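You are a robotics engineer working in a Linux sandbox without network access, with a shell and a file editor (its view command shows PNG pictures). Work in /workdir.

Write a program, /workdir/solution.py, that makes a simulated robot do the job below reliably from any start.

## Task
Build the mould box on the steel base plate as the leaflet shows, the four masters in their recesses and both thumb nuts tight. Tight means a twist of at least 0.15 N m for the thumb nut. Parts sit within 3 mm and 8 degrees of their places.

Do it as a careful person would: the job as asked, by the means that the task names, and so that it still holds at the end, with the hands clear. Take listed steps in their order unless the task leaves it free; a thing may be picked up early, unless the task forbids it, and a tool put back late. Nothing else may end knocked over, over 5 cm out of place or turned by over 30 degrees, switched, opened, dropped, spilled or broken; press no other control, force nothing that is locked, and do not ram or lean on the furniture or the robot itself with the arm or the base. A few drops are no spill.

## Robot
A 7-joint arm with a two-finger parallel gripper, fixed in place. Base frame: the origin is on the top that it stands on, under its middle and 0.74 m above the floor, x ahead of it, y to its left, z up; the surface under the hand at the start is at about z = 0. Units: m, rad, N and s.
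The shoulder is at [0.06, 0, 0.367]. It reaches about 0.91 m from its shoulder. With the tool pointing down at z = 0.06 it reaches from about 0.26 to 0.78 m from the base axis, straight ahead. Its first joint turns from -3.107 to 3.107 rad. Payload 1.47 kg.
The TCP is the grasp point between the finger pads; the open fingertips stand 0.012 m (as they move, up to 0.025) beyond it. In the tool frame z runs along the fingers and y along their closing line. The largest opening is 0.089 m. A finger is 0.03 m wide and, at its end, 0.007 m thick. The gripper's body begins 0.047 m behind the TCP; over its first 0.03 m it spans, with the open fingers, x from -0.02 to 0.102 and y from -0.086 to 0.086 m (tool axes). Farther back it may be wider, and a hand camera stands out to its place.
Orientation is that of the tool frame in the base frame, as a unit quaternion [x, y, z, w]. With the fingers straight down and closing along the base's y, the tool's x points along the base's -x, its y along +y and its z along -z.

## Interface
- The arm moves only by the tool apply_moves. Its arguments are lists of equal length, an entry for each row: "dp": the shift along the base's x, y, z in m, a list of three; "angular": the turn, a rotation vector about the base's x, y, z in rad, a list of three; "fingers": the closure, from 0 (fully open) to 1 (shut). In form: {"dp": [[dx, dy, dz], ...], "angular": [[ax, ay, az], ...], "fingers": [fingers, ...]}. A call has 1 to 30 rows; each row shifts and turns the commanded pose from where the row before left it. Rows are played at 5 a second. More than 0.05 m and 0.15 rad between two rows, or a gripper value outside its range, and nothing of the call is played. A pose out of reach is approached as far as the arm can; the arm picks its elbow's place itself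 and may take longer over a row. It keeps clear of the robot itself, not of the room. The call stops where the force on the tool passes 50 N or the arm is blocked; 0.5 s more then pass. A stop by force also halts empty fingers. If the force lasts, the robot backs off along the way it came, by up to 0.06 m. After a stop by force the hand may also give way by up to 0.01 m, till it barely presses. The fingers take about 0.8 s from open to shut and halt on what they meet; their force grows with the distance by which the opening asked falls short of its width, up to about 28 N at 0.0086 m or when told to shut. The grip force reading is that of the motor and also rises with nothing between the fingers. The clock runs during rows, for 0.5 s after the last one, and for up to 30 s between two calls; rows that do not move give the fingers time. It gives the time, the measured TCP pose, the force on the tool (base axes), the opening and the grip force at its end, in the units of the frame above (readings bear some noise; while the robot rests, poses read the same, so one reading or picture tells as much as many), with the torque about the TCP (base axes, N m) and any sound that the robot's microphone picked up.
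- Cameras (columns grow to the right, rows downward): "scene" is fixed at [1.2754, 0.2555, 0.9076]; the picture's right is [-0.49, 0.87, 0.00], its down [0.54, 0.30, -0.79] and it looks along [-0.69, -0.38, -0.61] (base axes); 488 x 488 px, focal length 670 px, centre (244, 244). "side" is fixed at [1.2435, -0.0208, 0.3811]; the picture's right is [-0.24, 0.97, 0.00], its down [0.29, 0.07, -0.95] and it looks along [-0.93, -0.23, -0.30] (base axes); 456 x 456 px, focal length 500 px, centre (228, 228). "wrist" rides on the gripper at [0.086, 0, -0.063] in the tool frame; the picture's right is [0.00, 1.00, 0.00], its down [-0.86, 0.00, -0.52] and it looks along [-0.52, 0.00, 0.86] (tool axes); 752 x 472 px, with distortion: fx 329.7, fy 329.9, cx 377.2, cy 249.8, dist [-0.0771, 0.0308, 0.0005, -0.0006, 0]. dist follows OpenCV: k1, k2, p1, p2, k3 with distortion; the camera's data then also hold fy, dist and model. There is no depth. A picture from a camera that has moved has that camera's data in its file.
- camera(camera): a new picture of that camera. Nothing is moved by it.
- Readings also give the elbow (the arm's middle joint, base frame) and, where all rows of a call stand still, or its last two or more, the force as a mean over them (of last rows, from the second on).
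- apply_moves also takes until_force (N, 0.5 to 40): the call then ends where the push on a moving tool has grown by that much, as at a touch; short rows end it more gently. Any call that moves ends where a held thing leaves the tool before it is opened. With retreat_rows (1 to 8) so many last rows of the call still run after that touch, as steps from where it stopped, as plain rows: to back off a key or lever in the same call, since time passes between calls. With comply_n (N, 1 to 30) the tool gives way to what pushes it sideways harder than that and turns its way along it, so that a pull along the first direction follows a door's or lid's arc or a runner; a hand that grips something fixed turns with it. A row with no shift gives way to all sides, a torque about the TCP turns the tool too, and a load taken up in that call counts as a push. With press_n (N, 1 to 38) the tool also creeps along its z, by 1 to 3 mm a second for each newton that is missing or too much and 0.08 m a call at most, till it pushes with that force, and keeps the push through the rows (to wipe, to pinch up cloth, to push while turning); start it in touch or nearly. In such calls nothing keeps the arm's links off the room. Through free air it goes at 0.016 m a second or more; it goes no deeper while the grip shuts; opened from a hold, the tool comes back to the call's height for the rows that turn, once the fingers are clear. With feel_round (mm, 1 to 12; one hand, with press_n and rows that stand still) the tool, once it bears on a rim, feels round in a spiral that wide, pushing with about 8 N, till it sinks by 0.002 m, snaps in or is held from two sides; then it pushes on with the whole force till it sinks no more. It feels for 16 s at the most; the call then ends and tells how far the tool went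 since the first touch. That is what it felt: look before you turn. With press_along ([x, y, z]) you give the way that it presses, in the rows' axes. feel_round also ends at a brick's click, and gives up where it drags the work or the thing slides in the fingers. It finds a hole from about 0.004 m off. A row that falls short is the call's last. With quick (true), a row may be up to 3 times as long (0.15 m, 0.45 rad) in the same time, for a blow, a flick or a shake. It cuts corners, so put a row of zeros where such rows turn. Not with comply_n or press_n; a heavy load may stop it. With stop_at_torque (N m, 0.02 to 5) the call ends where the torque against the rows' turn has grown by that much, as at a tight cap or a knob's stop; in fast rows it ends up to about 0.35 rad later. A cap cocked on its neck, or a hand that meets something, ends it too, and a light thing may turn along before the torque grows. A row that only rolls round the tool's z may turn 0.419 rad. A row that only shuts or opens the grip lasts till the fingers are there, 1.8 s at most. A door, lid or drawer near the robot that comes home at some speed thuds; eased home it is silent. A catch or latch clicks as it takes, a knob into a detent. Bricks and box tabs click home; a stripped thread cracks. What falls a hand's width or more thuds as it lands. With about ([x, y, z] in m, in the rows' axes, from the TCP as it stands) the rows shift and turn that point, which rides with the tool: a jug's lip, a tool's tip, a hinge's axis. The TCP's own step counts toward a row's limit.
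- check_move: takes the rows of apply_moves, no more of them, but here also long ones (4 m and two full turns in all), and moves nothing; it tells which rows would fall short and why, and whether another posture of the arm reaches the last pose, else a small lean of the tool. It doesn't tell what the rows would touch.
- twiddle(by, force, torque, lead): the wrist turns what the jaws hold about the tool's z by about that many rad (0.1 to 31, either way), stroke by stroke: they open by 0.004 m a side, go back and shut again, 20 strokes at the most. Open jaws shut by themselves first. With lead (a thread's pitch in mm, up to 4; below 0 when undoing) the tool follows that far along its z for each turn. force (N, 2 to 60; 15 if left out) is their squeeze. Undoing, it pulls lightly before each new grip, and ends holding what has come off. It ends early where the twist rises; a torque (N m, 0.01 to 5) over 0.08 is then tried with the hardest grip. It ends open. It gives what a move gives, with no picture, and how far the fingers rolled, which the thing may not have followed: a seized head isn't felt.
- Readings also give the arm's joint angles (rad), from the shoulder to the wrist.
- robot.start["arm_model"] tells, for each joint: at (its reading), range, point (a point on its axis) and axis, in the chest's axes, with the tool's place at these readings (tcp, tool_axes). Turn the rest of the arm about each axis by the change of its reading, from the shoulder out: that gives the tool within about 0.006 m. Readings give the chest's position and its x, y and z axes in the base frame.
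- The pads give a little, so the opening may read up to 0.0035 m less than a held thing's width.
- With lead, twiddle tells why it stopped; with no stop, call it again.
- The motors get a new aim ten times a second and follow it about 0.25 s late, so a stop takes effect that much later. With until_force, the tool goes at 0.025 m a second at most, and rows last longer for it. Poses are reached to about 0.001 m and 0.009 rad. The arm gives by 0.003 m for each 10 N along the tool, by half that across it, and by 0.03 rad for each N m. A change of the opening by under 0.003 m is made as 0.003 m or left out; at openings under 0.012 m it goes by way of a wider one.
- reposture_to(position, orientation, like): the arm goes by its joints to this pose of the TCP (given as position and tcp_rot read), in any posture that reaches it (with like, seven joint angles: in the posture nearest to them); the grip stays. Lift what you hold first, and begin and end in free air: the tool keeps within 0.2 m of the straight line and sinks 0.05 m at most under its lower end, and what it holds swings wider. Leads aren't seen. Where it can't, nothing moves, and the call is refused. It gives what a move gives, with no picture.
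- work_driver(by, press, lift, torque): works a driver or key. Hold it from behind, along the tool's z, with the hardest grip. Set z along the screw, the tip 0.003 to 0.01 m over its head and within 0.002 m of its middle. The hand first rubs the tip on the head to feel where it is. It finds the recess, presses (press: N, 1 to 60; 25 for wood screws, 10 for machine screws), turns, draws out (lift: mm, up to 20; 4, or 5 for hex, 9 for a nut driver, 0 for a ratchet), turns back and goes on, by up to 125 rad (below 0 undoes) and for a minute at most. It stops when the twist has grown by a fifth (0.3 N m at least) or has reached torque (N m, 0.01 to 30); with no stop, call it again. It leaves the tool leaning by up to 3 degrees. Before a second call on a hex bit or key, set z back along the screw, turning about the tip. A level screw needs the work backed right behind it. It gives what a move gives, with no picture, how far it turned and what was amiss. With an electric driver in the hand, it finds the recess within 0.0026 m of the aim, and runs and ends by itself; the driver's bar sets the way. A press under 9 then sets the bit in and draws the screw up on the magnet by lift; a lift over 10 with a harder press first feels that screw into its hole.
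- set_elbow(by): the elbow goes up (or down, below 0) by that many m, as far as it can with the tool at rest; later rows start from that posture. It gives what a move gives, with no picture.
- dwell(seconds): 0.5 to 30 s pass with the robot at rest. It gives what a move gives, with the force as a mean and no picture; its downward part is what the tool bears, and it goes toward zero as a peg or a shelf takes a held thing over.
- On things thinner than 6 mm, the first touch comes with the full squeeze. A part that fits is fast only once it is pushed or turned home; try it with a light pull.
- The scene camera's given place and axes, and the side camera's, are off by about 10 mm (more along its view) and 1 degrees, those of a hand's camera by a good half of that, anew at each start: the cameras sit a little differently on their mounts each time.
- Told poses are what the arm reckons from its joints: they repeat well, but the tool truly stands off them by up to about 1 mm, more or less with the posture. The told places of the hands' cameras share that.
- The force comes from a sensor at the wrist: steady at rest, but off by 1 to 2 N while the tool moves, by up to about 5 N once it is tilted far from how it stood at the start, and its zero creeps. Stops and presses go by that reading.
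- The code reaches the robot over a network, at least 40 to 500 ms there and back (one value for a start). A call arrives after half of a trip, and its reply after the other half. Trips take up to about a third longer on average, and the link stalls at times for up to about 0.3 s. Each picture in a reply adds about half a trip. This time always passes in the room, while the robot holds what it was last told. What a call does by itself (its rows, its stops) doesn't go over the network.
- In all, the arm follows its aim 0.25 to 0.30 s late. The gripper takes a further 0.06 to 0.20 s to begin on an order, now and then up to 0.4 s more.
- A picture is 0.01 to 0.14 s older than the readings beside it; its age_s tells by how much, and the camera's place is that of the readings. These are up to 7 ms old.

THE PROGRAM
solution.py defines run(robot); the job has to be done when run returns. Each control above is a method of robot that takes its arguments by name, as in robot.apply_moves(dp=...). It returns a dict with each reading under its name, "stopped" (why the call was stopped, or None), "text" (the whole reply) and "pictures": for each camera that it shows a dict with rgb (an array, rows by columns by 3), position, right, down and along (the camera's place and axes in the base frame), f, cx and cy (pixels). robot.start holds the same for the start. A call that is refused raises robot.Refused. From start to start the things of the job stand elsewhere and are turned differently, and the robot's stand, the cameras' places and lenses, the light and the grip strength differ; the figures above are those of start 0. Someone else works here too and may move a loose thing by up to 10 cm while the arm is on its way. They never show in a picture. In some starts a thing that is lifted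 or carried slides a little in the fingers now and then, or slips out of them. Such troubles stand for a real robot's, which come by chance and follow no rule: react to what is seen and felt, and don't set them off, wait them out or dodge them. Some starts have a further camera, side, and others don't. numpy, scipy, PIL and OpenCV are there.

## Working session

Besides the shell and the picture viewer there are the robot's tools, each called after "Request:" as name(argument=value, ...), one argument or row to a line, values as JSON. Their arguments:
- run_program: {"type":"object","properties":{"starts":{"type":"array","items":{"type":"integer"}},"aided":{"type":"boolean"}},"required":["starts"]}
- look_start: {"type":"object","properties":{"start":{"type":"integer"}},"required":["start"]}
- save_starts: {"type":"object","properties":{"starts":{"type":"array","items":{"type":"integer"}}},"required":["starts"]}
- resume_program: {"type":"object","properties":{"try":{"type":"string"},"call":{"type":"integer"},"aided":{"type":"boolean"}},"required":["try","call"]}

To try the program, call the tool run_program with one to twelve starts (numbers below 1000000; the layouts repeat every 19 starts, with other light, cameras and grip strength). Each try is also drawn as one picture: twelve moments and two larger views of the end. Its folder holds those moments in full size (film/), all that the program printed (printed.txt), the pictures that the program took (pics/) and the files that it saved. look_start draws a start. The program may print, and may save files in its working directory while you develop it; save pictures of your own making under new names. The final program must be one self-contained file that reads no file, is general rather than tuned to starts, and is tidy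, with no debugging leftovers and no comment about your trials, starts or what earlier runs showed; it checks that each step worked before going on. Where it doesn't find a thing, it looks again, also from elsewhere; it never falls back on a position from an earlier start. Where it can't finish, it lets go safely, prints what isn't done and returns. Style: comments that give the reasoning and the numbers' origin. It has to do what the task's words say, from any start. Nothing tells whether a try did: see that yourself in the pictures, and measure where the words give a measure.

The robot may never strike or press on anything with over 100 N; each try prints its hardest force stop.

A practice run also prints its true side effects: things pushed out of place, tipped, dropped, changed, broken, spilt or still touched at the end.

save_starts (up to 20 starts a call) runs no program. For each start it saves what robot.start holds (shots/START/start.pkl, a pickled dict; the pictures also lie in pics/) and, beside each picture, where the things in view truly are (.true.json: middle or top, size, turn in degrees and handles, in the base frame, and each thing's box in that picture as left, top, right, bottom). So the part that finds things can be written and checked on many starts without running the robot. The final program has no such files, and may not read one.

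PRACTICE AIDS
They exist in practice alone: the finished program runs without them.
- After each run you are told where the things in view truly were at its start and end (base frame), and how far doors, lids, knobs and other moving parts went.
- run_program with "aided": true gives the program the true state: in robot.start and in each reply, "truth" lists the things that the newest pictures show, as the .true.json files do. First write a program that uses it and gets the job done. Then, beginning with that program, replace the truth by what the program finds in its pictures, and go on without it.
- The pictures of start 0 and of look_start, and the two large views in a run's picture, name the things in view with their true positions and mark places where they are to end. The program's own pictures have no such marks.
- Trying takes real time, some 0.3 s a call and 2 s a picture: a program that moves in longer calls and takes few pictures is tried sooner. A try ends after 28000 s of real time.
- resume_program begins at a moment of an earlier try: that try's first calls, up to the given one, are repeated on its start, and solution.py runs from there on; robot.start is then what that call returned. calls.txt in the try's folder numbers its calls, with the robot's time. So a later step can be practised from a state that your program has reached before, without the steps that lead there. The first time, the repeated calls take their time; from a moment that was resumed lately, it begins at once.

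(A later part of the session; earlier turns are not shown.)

View /workdir/pics/a.png

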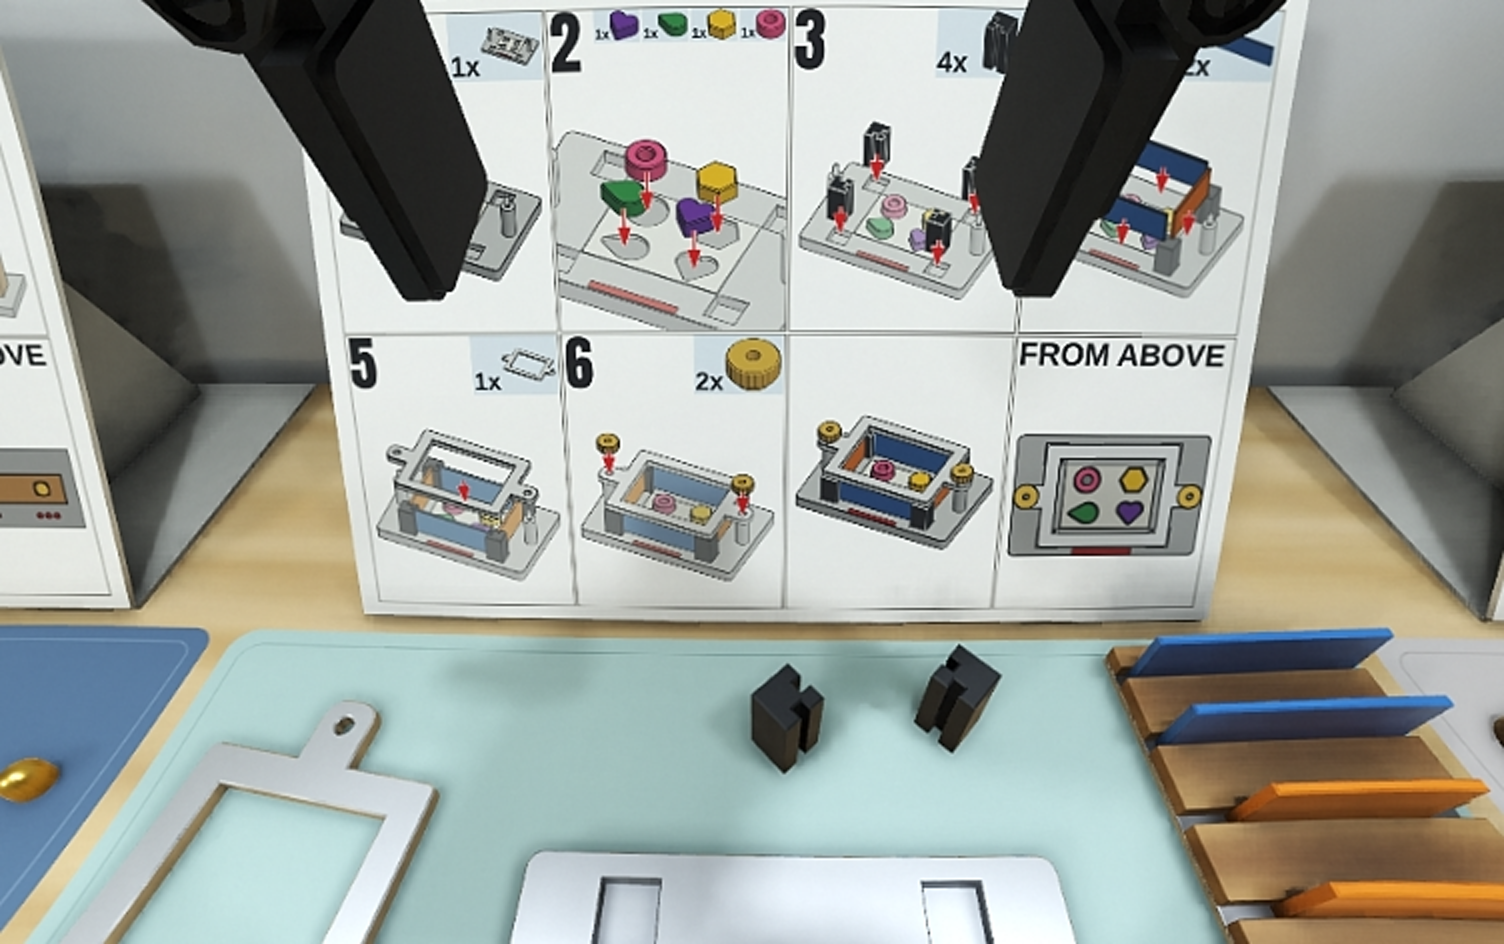

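```bash
cd /workdir && cat > explib.py <<'E'
import numpy as np, os, time, pickle
from scipy.spatial.transform import Rotation as Rot
CAM_P=np.array([0.086,0,-0.063])
def wrap(a): return (a+np.pi)%(2*np.pi)-np.pi
def az(p): return np.arctan2(p[1],p[0]-0.06)
def tool(psi,tilt=0): return Rot.from_euler('z',psi)*Rot.from_euler('x',np.pi)*Rot.from_euler('y',tilt)
class Arm:
    def __init__(s,robot):
        s.r=robot; s.last=robot.start; s.p=np.array(robot.start['position'],float); s.R=Rot.from_quat(robot.start['tcp_rot']); s.g=0.0
        x=s.R.apply([1,0,0]); psi=np.arctan2(x[1],x[0]); g=az(s.p)-s.last['joint angles'][6]
        s.psi=g+wrap(psi-g); s.tilt=0; s.log=[]
    def go(s,p,psi=None,tilt=0,g=None,step=0.04,**kw):
        if g is not None: s.g=g
        p=np.array(p,float)
        if psi is None: psi=s.psi
        else: psi=az(p)+wrap(psi-az(p))
        n=int(max(1,np.ceil(np.linalg.norm(p-s.p)/step),np.ceil((abs(psi-s.psi)+abs(tilt-s.tilt))/0.14)))
        Rs=[s.R]+[tool(s.psi+(psi-s.psi)*k/n,s.tilt+(tilt-s.tilt)*k/n) for k in range(1,n+1)]
        W=[list((Rs[k+1]*Rs[k].inv()).as_rotvec()) for k in range(n)]
        d=(p-s.p)/n
        for k in range(0,n,30):
            m=min(30,n-k)
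            s.last=s.r.apply_moves(dp=[list(d)]*m,angular=W[k:k+m],fingers=[s.g]*m,**kw)
        s.p=p; s.R=Rs[-1]; s.psi=psi; s.tilt=tilt
        L=s.last
        print('go',np.round(p,4),round(np.degrees(psi)),'err',np.round((np.array(L['position'])-p)*1000,1),np.round(np.degrees((Rot.from_quat(L['tcp_rot'])*s.R.inv()).as_rotvec()),2),L['stopped'],L['joint angles'],L['time_s'])
        return s.last
    def pic(s,tag,cam='wrist'):
        r=s.r.camera(camera=cam); s.log.append((tag,s.last,r)); return r
    def save(s): pickle.dump(s.log,open('log.pkl','wb'))
E
cat > solution.py <<'E'
import sys; sys.path.insert(0,'/workdir')
from explib import *
def run(robot):
    a=Arm(robot); D=np.radians
    c=np.array([0.374,-0.275,0])
    a.go(c+[0,0,0.2],D(-180))
    for psi in (-180,-135,-90,-45,0,45,90):
        a.go(c+[0,0,0.09],D(psi)); r=a.pic('plate')
    print(r.keys(), r['text'], r['pictures']['wrist'].keys())
    for psi,z,t in ((90,0.1,30),(0,0.1,30),(-90,0.1,30),(-180,0.1,30)):
        R=tool(D(psi),D(t)); a.go(c+[0,0,0.2]-R.apply(CAM_P),D(psi),D(t)); a.pic('plate')
    for name,xy in (('ring',(0.459,-0.175)),('heart',(0.471,-0.128)),('nut',(0.468,-0.051)),('hex',(0.368,-0.119)),('tear',(0.302,-0.013)),('post',(0.286,-0.152))):
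        z=0.075 if name=='post' else 0.04
        a.go([a.p[0],a.p[1],0.1])
        for psi,back in ((-150,0.0),(-150,0.06),(-60,0.0),(30,0.0)):
            p=np.array([xy[0]-back*np.cos(D(psi)),xy[1]-back*np.sin(D(psi)),z])
            a.go([a.p[0],a.p[1],0.1]);a.go([p[0],p[1],0.1],D(psi)); a.go(p if back==0 else [p[0],p[1],0.07]); a.pic(name)
    a.go([a.p[0],a.p[1],0.1])
    for name,xy,psis in (('frame',(0.578,-0.303),(-160,-80,0,90)),('rack',(0.166,-0.367),(0,45,90))):
        a.go([a.p[0],a.p[1],0.12])
        a.go([xy[0],xy[1],0.12],D(psis[0]))
        for psi in psis:
            a.go([xy[0],xy[1],0.09],D(psi)); a.pic(name)
    a.go([0.4,-0.1,0.1],0)
    for g in (0,0.5,0.7,1.0):
        a.go(a.p,g=g); r=robot.dwell(seconds=1); print(g,r['gripper_width'],r['grasp_force']); a.pic('g'); a.pic('g','side')
    a.save()
E
```

```text
(no output)
```

Request:
run_program(
  starts=[2],
)

```text
start 2: the program ran to its end; ended at 242 s after 161 calls; force stops 0; side effects: none; picture: runs/003_start2/film.png
truly, at the start (base frame, m): ring master middle [0.459, -0.175, 0.006], turned -178.0 degrees; hexagon master middle [0.368, -0.119, 0.006], turned -67.0 degrees; teardrop master middle [0.302, -0.013, 0.006], turned -142.0 degrees; heart master middle [0.471, -0.128, 0.006], turned -61.0 degrees; corner post middle [0.256, 0.011, 0.022], turned 108.0 degrees; corner post middle [0.286, -0.152, 0.022], turned -37.0 degrees; corner post middle [0.304, -0.394, 0.022], turned 135.0 degrees; corner post middle [0.375, -0.386, 0.022], turned -47.0 degrees; long wall middle [0.166, -0.382, 0.024], turned -178.0 degrees; long wall middle [0.167, -0.412, 0.024], turned -178.0 degrees; short wall middle [0.164, -0.322, 0.024], turned -178.0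 degrees; short wall middle [0.165, -0.352, 0.024], turned -178.0 degrees; clamp frame middle [0.578, -0.303, 0.004], turned 82.0 degrees; thumb nut middle [0.468, -0.051, 0.008], turned 165.0 degrees; thumb nut middle [0.204, -0.211, 0.008], turned 42.0 degrees; moulding base plate middle [0.374, -0.275, 0.033], turned 180.0 degrees
truly, at the end (base frame, m): ring master middle [0.459, -0.175, 0.006], turned -178.0 degrees; hexagon master middle [0.368, -0.119, 0.006], turned -67.0 degrees; teardrop master middle [0.302, -0.013, 0.006], turned -142.0 degrees; heart master middle [0.471, -0.128, 0.006], turned -61.0 degrees; corner post middle [0.256, 0.011, 0.022], turned 108.0 degrees; corner post middle [0.286, -0.152, 0.022], turned -37.0 degrees; corner post middle [0.304, -0.394, 0.022], turned 135.0 degrees; corner post middle [0.375, -0.386, 0.022], turned -47.0 degrees; long wall middle [0.166, -0.382, 0.024], turned -178.0 degrees; long wall middle [0.167, -0.412, 0.024], turned -178.0 degrees; short wall middle [0.164, -0.322, 0.024], turned -178.0 degrees; short wall middle [0.165, -0.352, 0.024], turned -178.0 degrees; clamp frame middle [0.578, -0.303, 0.004], turned 82.0 degrees; thumb nut middle [0.468, -0.051, 0.008], turned 165.0 degrees; thumb nut middle [0.204, -0.211, 0.008], turned 42.0 degrees; moulding base plate middle [0.374, -0.275, 0.033], turned 180.0 degrees
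.08  0.14 -0.57] None [-1.691, 1.189, 1.349, 2.594, 1.597, -1.133, -2.801] 191.3
go [ 0.286 -0.152  0.1  ] 30 err [ 2.8 -2.1  0.2] [-0.03  0.11 -0.57] None [-1.735, 1.18, 1.442, 2.599, 1.676, -1.175, -2.838] 193.1
go [ 0.286 -0.152  0.12 ] 30 err [ 2.9 -1.8  0.3] [-0.03  0.11 -0.57] None [-1.761, 1.164, 1.511, 2.594, 1.744, -1.197, -2.868] 194.2
go [ 0.578 -0.303  0.12 ] -160 err [-21.9  11.6  -0.9] [-0.09 -0.13 15.28] None [-0.681, 1.508, 1.23, 0.424, 1.908, -1.489, -0.899] 199.8
go [ 0.578 -0.303  0.09 ] -160 err [-22.9  11.1   0.6] [-0.11 -0.02 15.38] None [-0.716, 1.548, 1.269, 0.492, 1.848, -1.449, -0.862] 200.8
go [ 0.578 -0.303  0.09 ] -80 err [-23.2  11.7  -0.4] [ 0.34 -0.13 15.  ] None [-0.74, 1.607, 1.525, 0.522, 1.595, -1.515, -2.227] 204.3
go [ 0.578 -0.303  0.09 ] 0 err [-22.8  12.2  -0.4] [  0.23  -0.11 -15.4 ] None [-0.752, 1.614, 1.548, 0.548, 1.571, -1.52, -3.077] 207.1
go [ 0.578 -0.303  0.09 ] 90 err [-23.9  13.   -0.4] [   0.37   -0.19 -102.4 ] None [-0.805, 1.611, 1.545, 0.658, 1.567, -1.517, -3.072] 208.8
go [ 0.578 -0.303  0.12 ] 90 err [-23.3  13.2   0.2] [   0.37   -0.19 -102.4 ] None [-0.813, 1.564, 1.553, 0.677, 1.59, -1.559, -3.061] 210.4
go [ 0.166 -0.367  0.12 ] 0 err [-24.8  13.5  -0.4] [  -0.26   -0.53 -102.59] None [-2.306, 1.045, 1.339, 2.225, 1.878, -1.087, -1.566] 213.8
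go [ 0.166 -0.367  0.09 ] 0 err [-23.7  13.   -0.1] [  -0.26   -0.26 -102.34] None [-2.264, 1.091, 1.269, 2.224, 1.803, -1.059, -1.527] 215.0
go [ 0.166 -0.367  0.09 ] 45 err [-23.7  13.1  -0.4] [-2.0000e-02 -2.9000e-01 -1.0239e+02] None [-2.293, 1.169, 1.314, 2.231, 1.749, -1.129, -2.293] 217.6
go [ 0.166 -0.367  0.09 ] 90 err [-23.7  12.9   0.4] [   0.37   -0.37 -102.52] None [-2.323, 1.274, 1.368, 2.232, 1.688, -1.227, -3.065] 220.4
go [ 0.4 -0.1  0.1] 0 err [-24.   13.2  -0.9] [  -0.26   -0.   -102.59] None [-1.299, 1.159, 1.377, 2.379, 1.737, -1.152, -0.347] 224.5
go [ 0.4 -0.1  0.1] 0 err [-23.5  13.9  -0.5] [  -0.13   -0.   -102.5 ] None [-1.299, 1.161, 1.377, 2.379, 1.737, -1.152, -0.349] 225.6
0 0.0888 0.1
go [ 0.4 -0.1  0.1] 0 err [-23.5  13.9  -0.5] [  -0.13   -0.   -102.5 ] None [-1.299, 1.161, 1.377, 2.379, 1.737, -1.15, -0.349] 230.3
0.5 0.0448 0.0
go [ 0.4 -0.1  0.1] 0 err [-23.5  13.9  -0.6] [  -0.13   -0.   -102.5 ] None [-1.299, 1.161, 1.377, 2.379, 1.737, -1.15, -0.349] 234.7
0.7 0.0268 0.0
go [ 0.4 -0.1  0.1] 0 err [-23.5  13.9  -0.6] [  -0.13   -0.   -102.5 ] None [-1.299, 1.161, 1.377, 2.379, 1.737, -1.15, -0.349] 239.2
1.0 0.0 23.1
```

```bash
cd /workdir && grep -n "^go" runs/003_start2/printed.txt | cut -c1-170 | awk 'NR<16 || NR%6==0'; sed -n 9,25p runs/003_start2/printed.txt
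```

```text
1:go [ 0.374 -0.275  0.2  ] -180 err [-0.3 -0.2  0.3] [-0. -0. -0.] None [-0.927, 0.028, 0.206, 2.412, -0.009, 0.702, 2.428] 2.2
2:go [ 0.374 -0.275  0.09 ] -180 err [-0.2  0.5 -0.5] [-0.   -0.    0.11] None [-0.873, 0.332, 0.138, 2.442, -0.124, 0.374, 2.513] 4.5
3:go [ 0.374 -0.275  0.09 ] -135 err [ 0.   0.1 -0.3] [-0.15  0.06 -0.23] None [-1.042, 0.346, 0.29, 2.435, -0.269, 0.386, 1.84] 7.1
4:go [ 0.374 -0.275  0.09 ] -90 err [ 0.5 -0.3  0. ] [ 0.16 -0.   -0.  ] None [-1.223, 0.374, 0.452, 2.423, -0.408, 0.412, 1.152] 9.8
5:go [ 0.374 -0.275  0.09 ] -45 err [ 0.2 -0.3  0.1] [-0.15 -0.06  0.23] None [-1.386, 0.412, 0.6, 2.414, -0.565, 0.442, 0.476] 12.4
6:go [ 0.374 -0.275  0.09 ] 0 err [0.4 0.  0. ] [ 0.   -0.11  0.23] None [-1.539, 0.471, 0.744, 2.396, -0.705, 0.49, -0.211] 15.0
7:go [ 0.374 -0.275  0.09 ] 45 err [0.4 0.2 0. ] [-0.32 -0.13  0.03] None [-1.674, 0.541, 0.873, 2.382, -0.857, 0.552, -0.888] 17.7
8:go [ 0.374 -0.275  0.09 ] 90 err [ 0.1 -0.2  0.1] [-0.16  0.   -0.  ] None [-1.785, 0.634, 0.99, 2.363, -0.984, 0.641, -1.593] 20.3
10:go [ 0.374  -0.318   0.1024] 90 err [-0.1  0.8  0.3] [ 0.25 -0.26  0.02] None [-1.84, 1.004, 1.042, 1.89, -0.536, 1.168, -2.108] 22.7
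11:go [ 0.331  -0.275   0.1024] 0 err [-0.3  0.2  0.2] [ 0.09 -0.02 -0.33] None [-2.147, 0.562, 1.014, 2.775, -0.183, -0.136, -1.061] 26.5
12:go [ 0.374  -0.232   0.1024] -90 err [ 0.1  0.9 -0. ] [ 0.34 -0.06 -0.23] None [-0.946, 0.731, 0.817, 2.384, 1.543, -0.998, -0.396] 30.4
13:go [ 0.417  -0.275   0.1024] -180 err [-0.1  1.   0.2] [-0.    0.02 -0.  ] None [-0.799, 1.328, 0.71, 0.995, 2.269, -1.583, -0.106] 34.3
14:go [ 0.417 -0.275  0.1  ] -180 err [0.7 0.9 0.3] [ 0.11 -0.    0.11] None [-1.197, 0.925, 0.857, 1.726, 2.279, -0.915, 0.028] 36.6
15:go [ 0.417 -0.275  0.1  ] -180 err [ 0.5  0.6 -0.1] [ 0.23  0.11 -0.  ] None [-1.197, 0.927, 0.857, 1.723, 2.279, -0.918, 0.026] 37.7
16:go [ 0.459 -0.175  0.1  ] -150 err [-0.3  0.9 -0.5] [ 0.22  0.06 -0.2 ] None [-1.033, 0.935, 0.949, 1.82, 2.187, -0.927, -0.155] 39.4
19:go [ 0.511 -0.145  0.1  ] -150 err [-0.2  0.2 -0.3] [ 0.22  0.06 -0.45] None [-0.862, 1.035, 0.934, 1.606, 2.192, -1.014, -0.138] 43.9
25:go [ 0.459 -0.175  0.1  ] 30 err [0.7 0.6 0.3] [ 0.14 -0.08 -0.09] None [-1.251, 1.403, 1.41, 1.878, 1.686, -1.367, -3.063] 56.6
31:go [ 0.471 -0.128  0.1  ] -150 err [ 0.  -0.8  0.3] [-0.22 -0.06  0.02] None [-1.086, 1.161, 1.229, 1.89, 1.883, -1.143, 0.14] 69.6
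37:go [ 0.471 -0.128  0.1  ] -60 err [ 0.6 -0.8  0.5] [-0.1   0.06 -0.26] None [-1.134, 1.319, 1.354, 1.897, 1.747, -1.292, -1.379] 80.4
43:go [ 0.468 -0.051  0.04 ] -150 err [ 0.8 -1.3 -0.4] [ 0.19  0.17 -0.45] None [-0.834, 1.121, 1.033, 1.955, 1.866, -0.941, 0.38] 95.0
49:go [ 0.468 -0.051  0.04 ] -60 err [ 1.7 -1.7  0.1] [ 0.06  0.1  -0.41] None [-0.927, 1.286, 1.182, 1.967, 1.705, -1.108, -1.138] 105.5
55:go [ 0.368 -0.119  0.1  ] -150 err [ 3.1 -2.6 -0.1] [-0.14  0.08 -0.57] None [-1.312, 0.915, 1.248, 2.334, 1.911, -0.927, 0.281] 120.5
61:go [ 0.368 -0.119  0.1  ] -60 err [ 3.3 -2.4 -0.2] [ 0.1  -0.06 -0.  ] None [-1.388, 1.122, 1.36, 2.354, 1.765, -1.114, -1.222] 130.9
67:go [ 0.368 -0.119  0.1  ] 30 err [ 3.3 -2.8  0.1] [ 0.11  0.03 -0.45] None [-1.415, 1.251, 1.41, 2.356, 1.693, -1.234, -2.765] 141.8
73:go [0.354 0.017 0.1  ] -150 err [ 2.2 -2.8 -0.2] [-0.   -0.   -0.34] None [-0.99, 0.909, 1.328, 2.498, 1.847, -0.922, 0.813] 154.6
79:go [ 0.302 -0.013  0.1  ] 30 err [ 2.7 -3.   0.3] [-0.08 -0.14 -0.34] None [-1.257, 1.129, 1.464, 2.721, 1.665, -1.127, -2.239] 167.4
85:go [ 0.338 -0.122  0.07 ] -150 err [ 2.8 -2.1  0. ] [-0.   -0.   -0.57] None [-1.361, 0.942, 1.204, 2.457, 1.763, -0.878, 0.393] 179.2
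91:go [ 0.286 -0.152  0.075] 30 err [ 3.2 -1.7 -0.2] [ 0.08  0.14 -0.57] None [-1.691, 1.189, 1.349, 2.594, 1.597, -1.133, -2.801] 191.3
97:go [ 0.578 -0.303  0.09 ] 0 err [-22.8  12.2  -0.4] [  0.23  -0.11 -15.4 ] None [-0.752, 1.614, 1.548, 0.548, 1.571, -1.52, -3.077] 207.1
103:go [ 0.166 -0.367  0.09 ] 90 err [-23.7  12.9   0.4] [   0.37   -0.37 -102.52] None [-2.323, 1.274, 1.368, 2.232, 1.688, -1.227, -3.065] 220.4
dict_keys(['stopped', 'text', 'taken', 'pictures']) taken dict_keys(['position', 'right', 'down', 'along', 'f', 'cx', 'cy', 'fy', 'dist', 'model', 'age_s', 'rgb'])
go [ 0.374  -0.318   0.1024] 90 err [-0.1  0.8  0.3] [ 0.25 -0.26  0.02] None [-1.84, 1.004, 1.042, 1.89, -0.536, 1.168, -2.108] 22.7
go [ 0.331  -0.275   0.1024] 0 err [-0.3  0.2  0.2] [ 0.09 -0.02 -0.33] None [-2.147, 0.562, 1.014, 2.775, -0.183, -0.136, -1.061] 26.5
go [ 0.374  -0.232   0.1024] -90 err [ 0.1  0.9 -0. ] [ 0.34 -0.06 -0.23] None [-0.946, 0.731, 0.817, 2.384, 1.543, -0.998, -0.396] 30.4
go [ 0.417  -0.275   0.1024] -180 err [-0.1  1.   0.2] [-0.    0.02 -0.  ] None [-0.799, 1.328, 0.71, 0.995, 2.269, -1.583, -0.106] 34.3
go [ 0.417 -0.275  0.1  ] -180 err [0.7 0.9 0.3] [ 0.11 -0.    0.11] None [-1.197, 0.925, 0.857, 1.726, 2.279, -0.915, 0.028] 36.6
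go [ 0.417 -0.275  0.1  ] -180 err [ 0.5  0.6 -0.1] [ 0.23  0.11 -0.  ] None [-1.197, 0.927, 0.857, 1.723, 2.279, -0.918, 0.026] 37.7
go [ 0.459 -0.175  0.1  ] -150 err [-0.3  0.9 -0.5] [ 0.22  0.06 -0.2 ] None [-1.033, 0.935, 0.949, 1.82, 2.187, -0.927, -0.155] 39.4
go [ 0.459 -0.175  0.04 ] -150 err [-0.2  0.9  0. ] [ 0.22  0.06 -0.34] None [-0.963, 1.03, 0.846, 1.805, 2.1, -0.833, -0.096] 40.7
go [ 0.459 -0.175  0.1  ] -150 err [-0.3 -0.2  0.4] [ 0.03 -0.11 -0.34] None [-1.033, 0.929, 0.944, 1.822, 2.194, -0.922, -0.161] 42.5
go [ 0.511 -0.145  0.1  ] -150 err [-0.2  0.2 -0.3] [ 0.22  0.06 -0.45] None [-0.862, 1.035, 0.934, 1.606, 2.192, -1.014, -0.138] 43.9
go [ 0.511 -0.145  0.07 ] -150 err [ 0.4  0.3 -0.3] [ 0.22  0.06 -0.34] None [-0.836, 1.082, 0.894, 1.599, 2.157, -0.967, -0.119] 45.0
go [ 0.511 -0.145  0.1  ] -150 err [0.3 0.4 0.4] [ 0.14 -0.08 -0.34] None [-0.86, 1.031, 0.934, 1.607, 2.194, -1.011, -0.138] 46.8
go [ 0.459 -0.175  0.1  ] -60 err [0.9 0.3 0. ] [ 0.21  0.14 -0.  ] None [-1.161, 1.126, 1.182, 1.848, 1.941, -1.107, -1.587] 50.0
go [ 0.459 -0.175  0.04 ] -60 err [0.9 0.8 0.3] [ 0.27  0.24 -0.16] None [-1.112, 1.222, 1.089, 1.831, 1.834, -1.037, -1.532] 51.3
go [ 0.459 -0.175  0.1  ] -60 err [0.7 0.8 0.6] [ 0.21  0.14 -0.1 ] None [-1.162, 1.126, 1.185, 1.852, 1.937, -1.108, -1.58] 53.3
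go [ 0.459 -0.175  0.1  ] 30 err [0.7 0.6 0.3] [ 0.14 -0.08 -0.09] None [-1.251, 1.403, 1.41, 1.878, 1.686, -1.367, -3.063] 56.6
```

```bash
cd /workdir && cat > view.py <<'E'
import cv2,numpy as np,pickle
def montage(ims,n,path,scale=1):
    ims=list(ims)
    H=max(i.shape[0] for i in ims);W=max(i.shape[1] for i in ims)
    ims=[cv2.copyMakeBorder(i,0,H-i.shape[0],0,W-i.shape[1],0) for i in ims]
    while len(ims)%n: ims.append(np.zeros_like(ims[0]))
    m=np.vstack([np.hstack(ims[k:k+n]) for k in range(0,len(ims),n)])
    if scale!=1: m=cv2.resize(m,None,fx=scale,fy=scale,interpolation=cv2.INTER_CUBIC if scale>1 else cv2.INTER_AREA)
    cv2.imwrite(path,m[...,::-1])
E
python3 -c "
from view import *
L=pickle.load(open('runs/003_start2/log.pkl','rb'))
P=[list(r['pictures'].values())[0]['rgb'] for t,l,r in L]
print([(i,t[0]) for i,t in enumerate(L)])
montage([P[i] for i in (0,2,7,9)],2,'pics/a.png')
montage([P[i][120:400,226:526] for i in (11,13,15,17,19,21,23,25,27,29,31,33,34,32,20)],5,'pics/b.png')
"
```

```text
[(0, 'plate'), (1, 'plate'), (2, 'plate'), (3, 'plate'), (4, 'plate'), (5, 'plate'), (6, 'plate'), (7, 'plate'), (8, 'plate'), (9, 'plate'), (10, 'plate'), (11, 'ring'), (12, 'ring'), (13, 'ring'), (14, 'ring'), (15, 'heart'), (16, 'heart'), (17, 'heart'), (18, 'heart'), (19, 'nut'), (20, 'nut'), (21, 'nut'), (22, 'nut'), (23, 'hex'), (24, 'hex'), (25, 'hex'), (26, 'hex'), (27, 'tear'), (28, 'tear'), (29, 'tear'), (30, 'tear'), (31, 'post'), (32, 'post'), (33, 'post'), (34, 'post'), (35, 'frame'), (36, 'frame'), (37, 'frame'), (38, 'frame'), (39, 'rack'), (40, 'rack'), (41, 'rack'), (42, 'g'), (43, 'g'), (44, 'g'), (45, 'g'), (46, 'g'), (47, 'g'), (48, 'g'), (49, 'g')]
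```

View /workdir/pics/a.png

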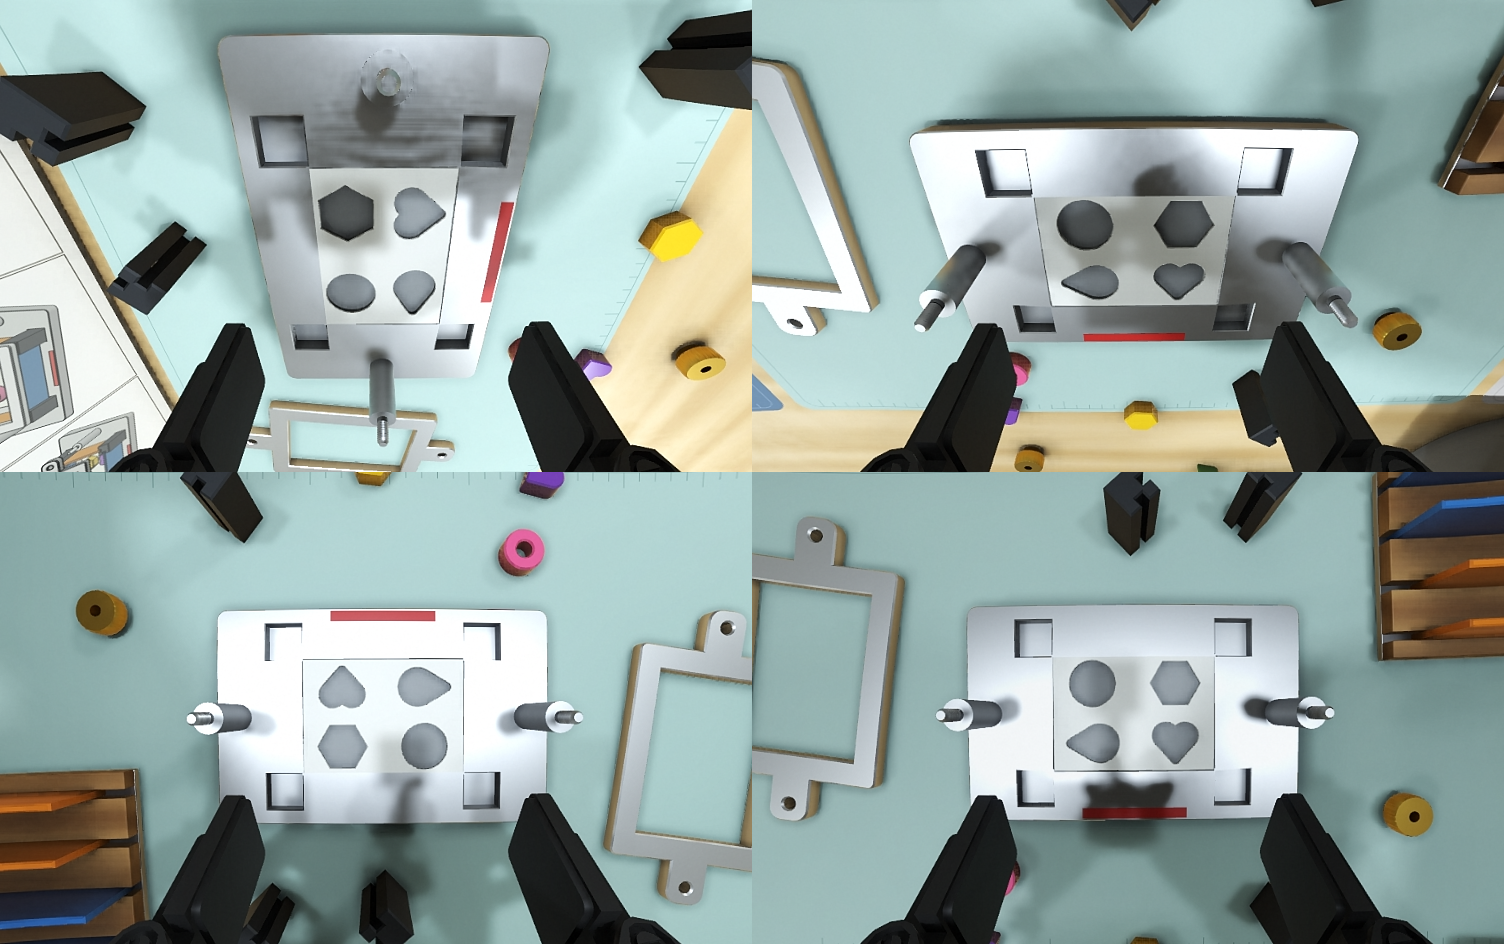

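View /workdir/pics/b.png

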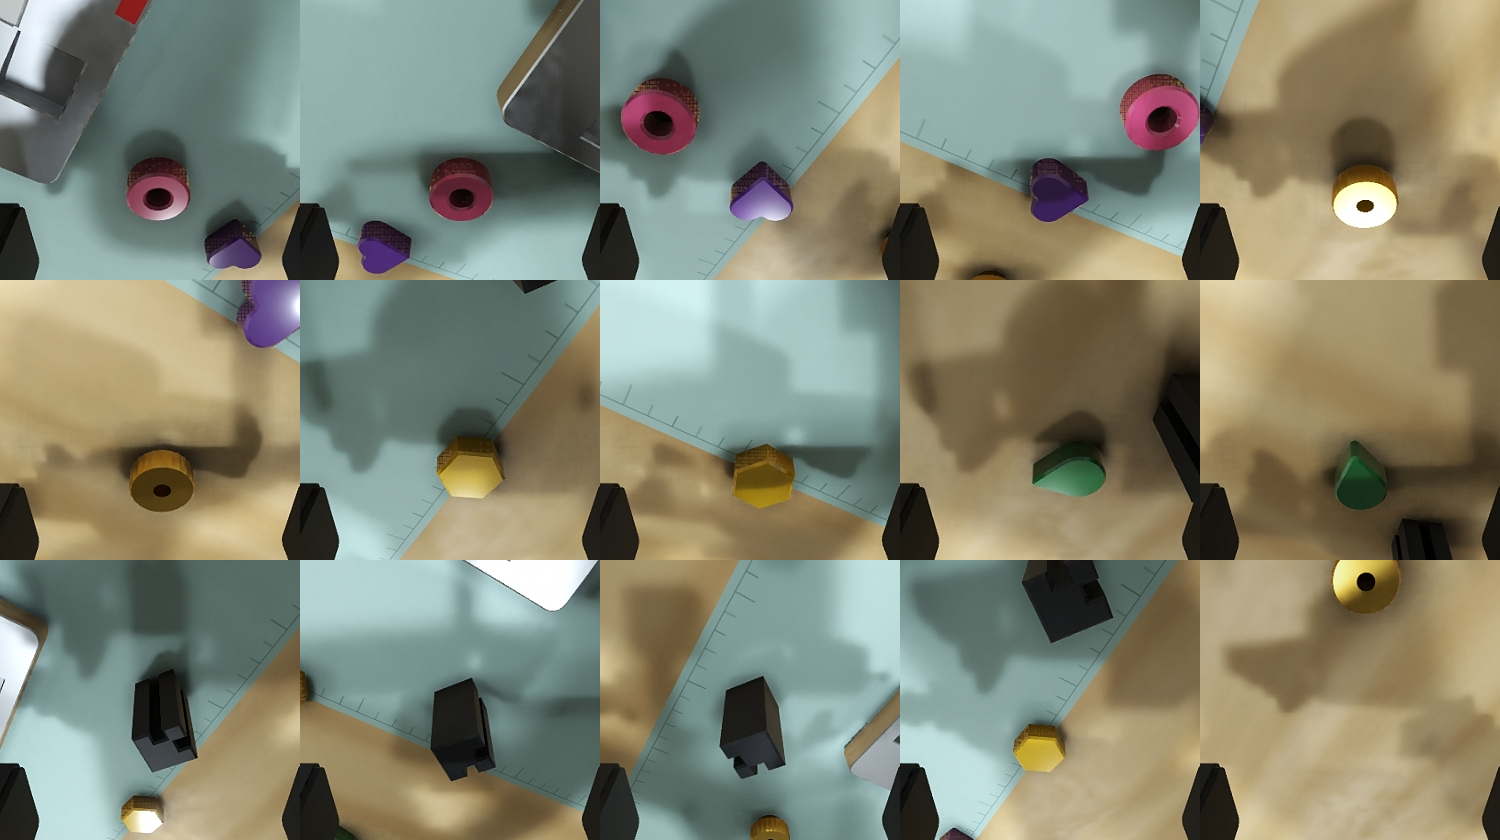

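```bash
cd /workdir && python3 -c "
from view import *
L=pickle.load(open('runs/003_start2/log.pkl','rb'))
P=[list(r['pictures'].values())[0]['rgb'] for t,l,r in L]
montage([P[i] for i in (35,36,39,41,46,48)],2,'pics/a.png')
montage([P[i][20:330,100:400] for i in (43,45,47,49)],2,'pics/b.png',2)
"
```

```text
(no output)
```

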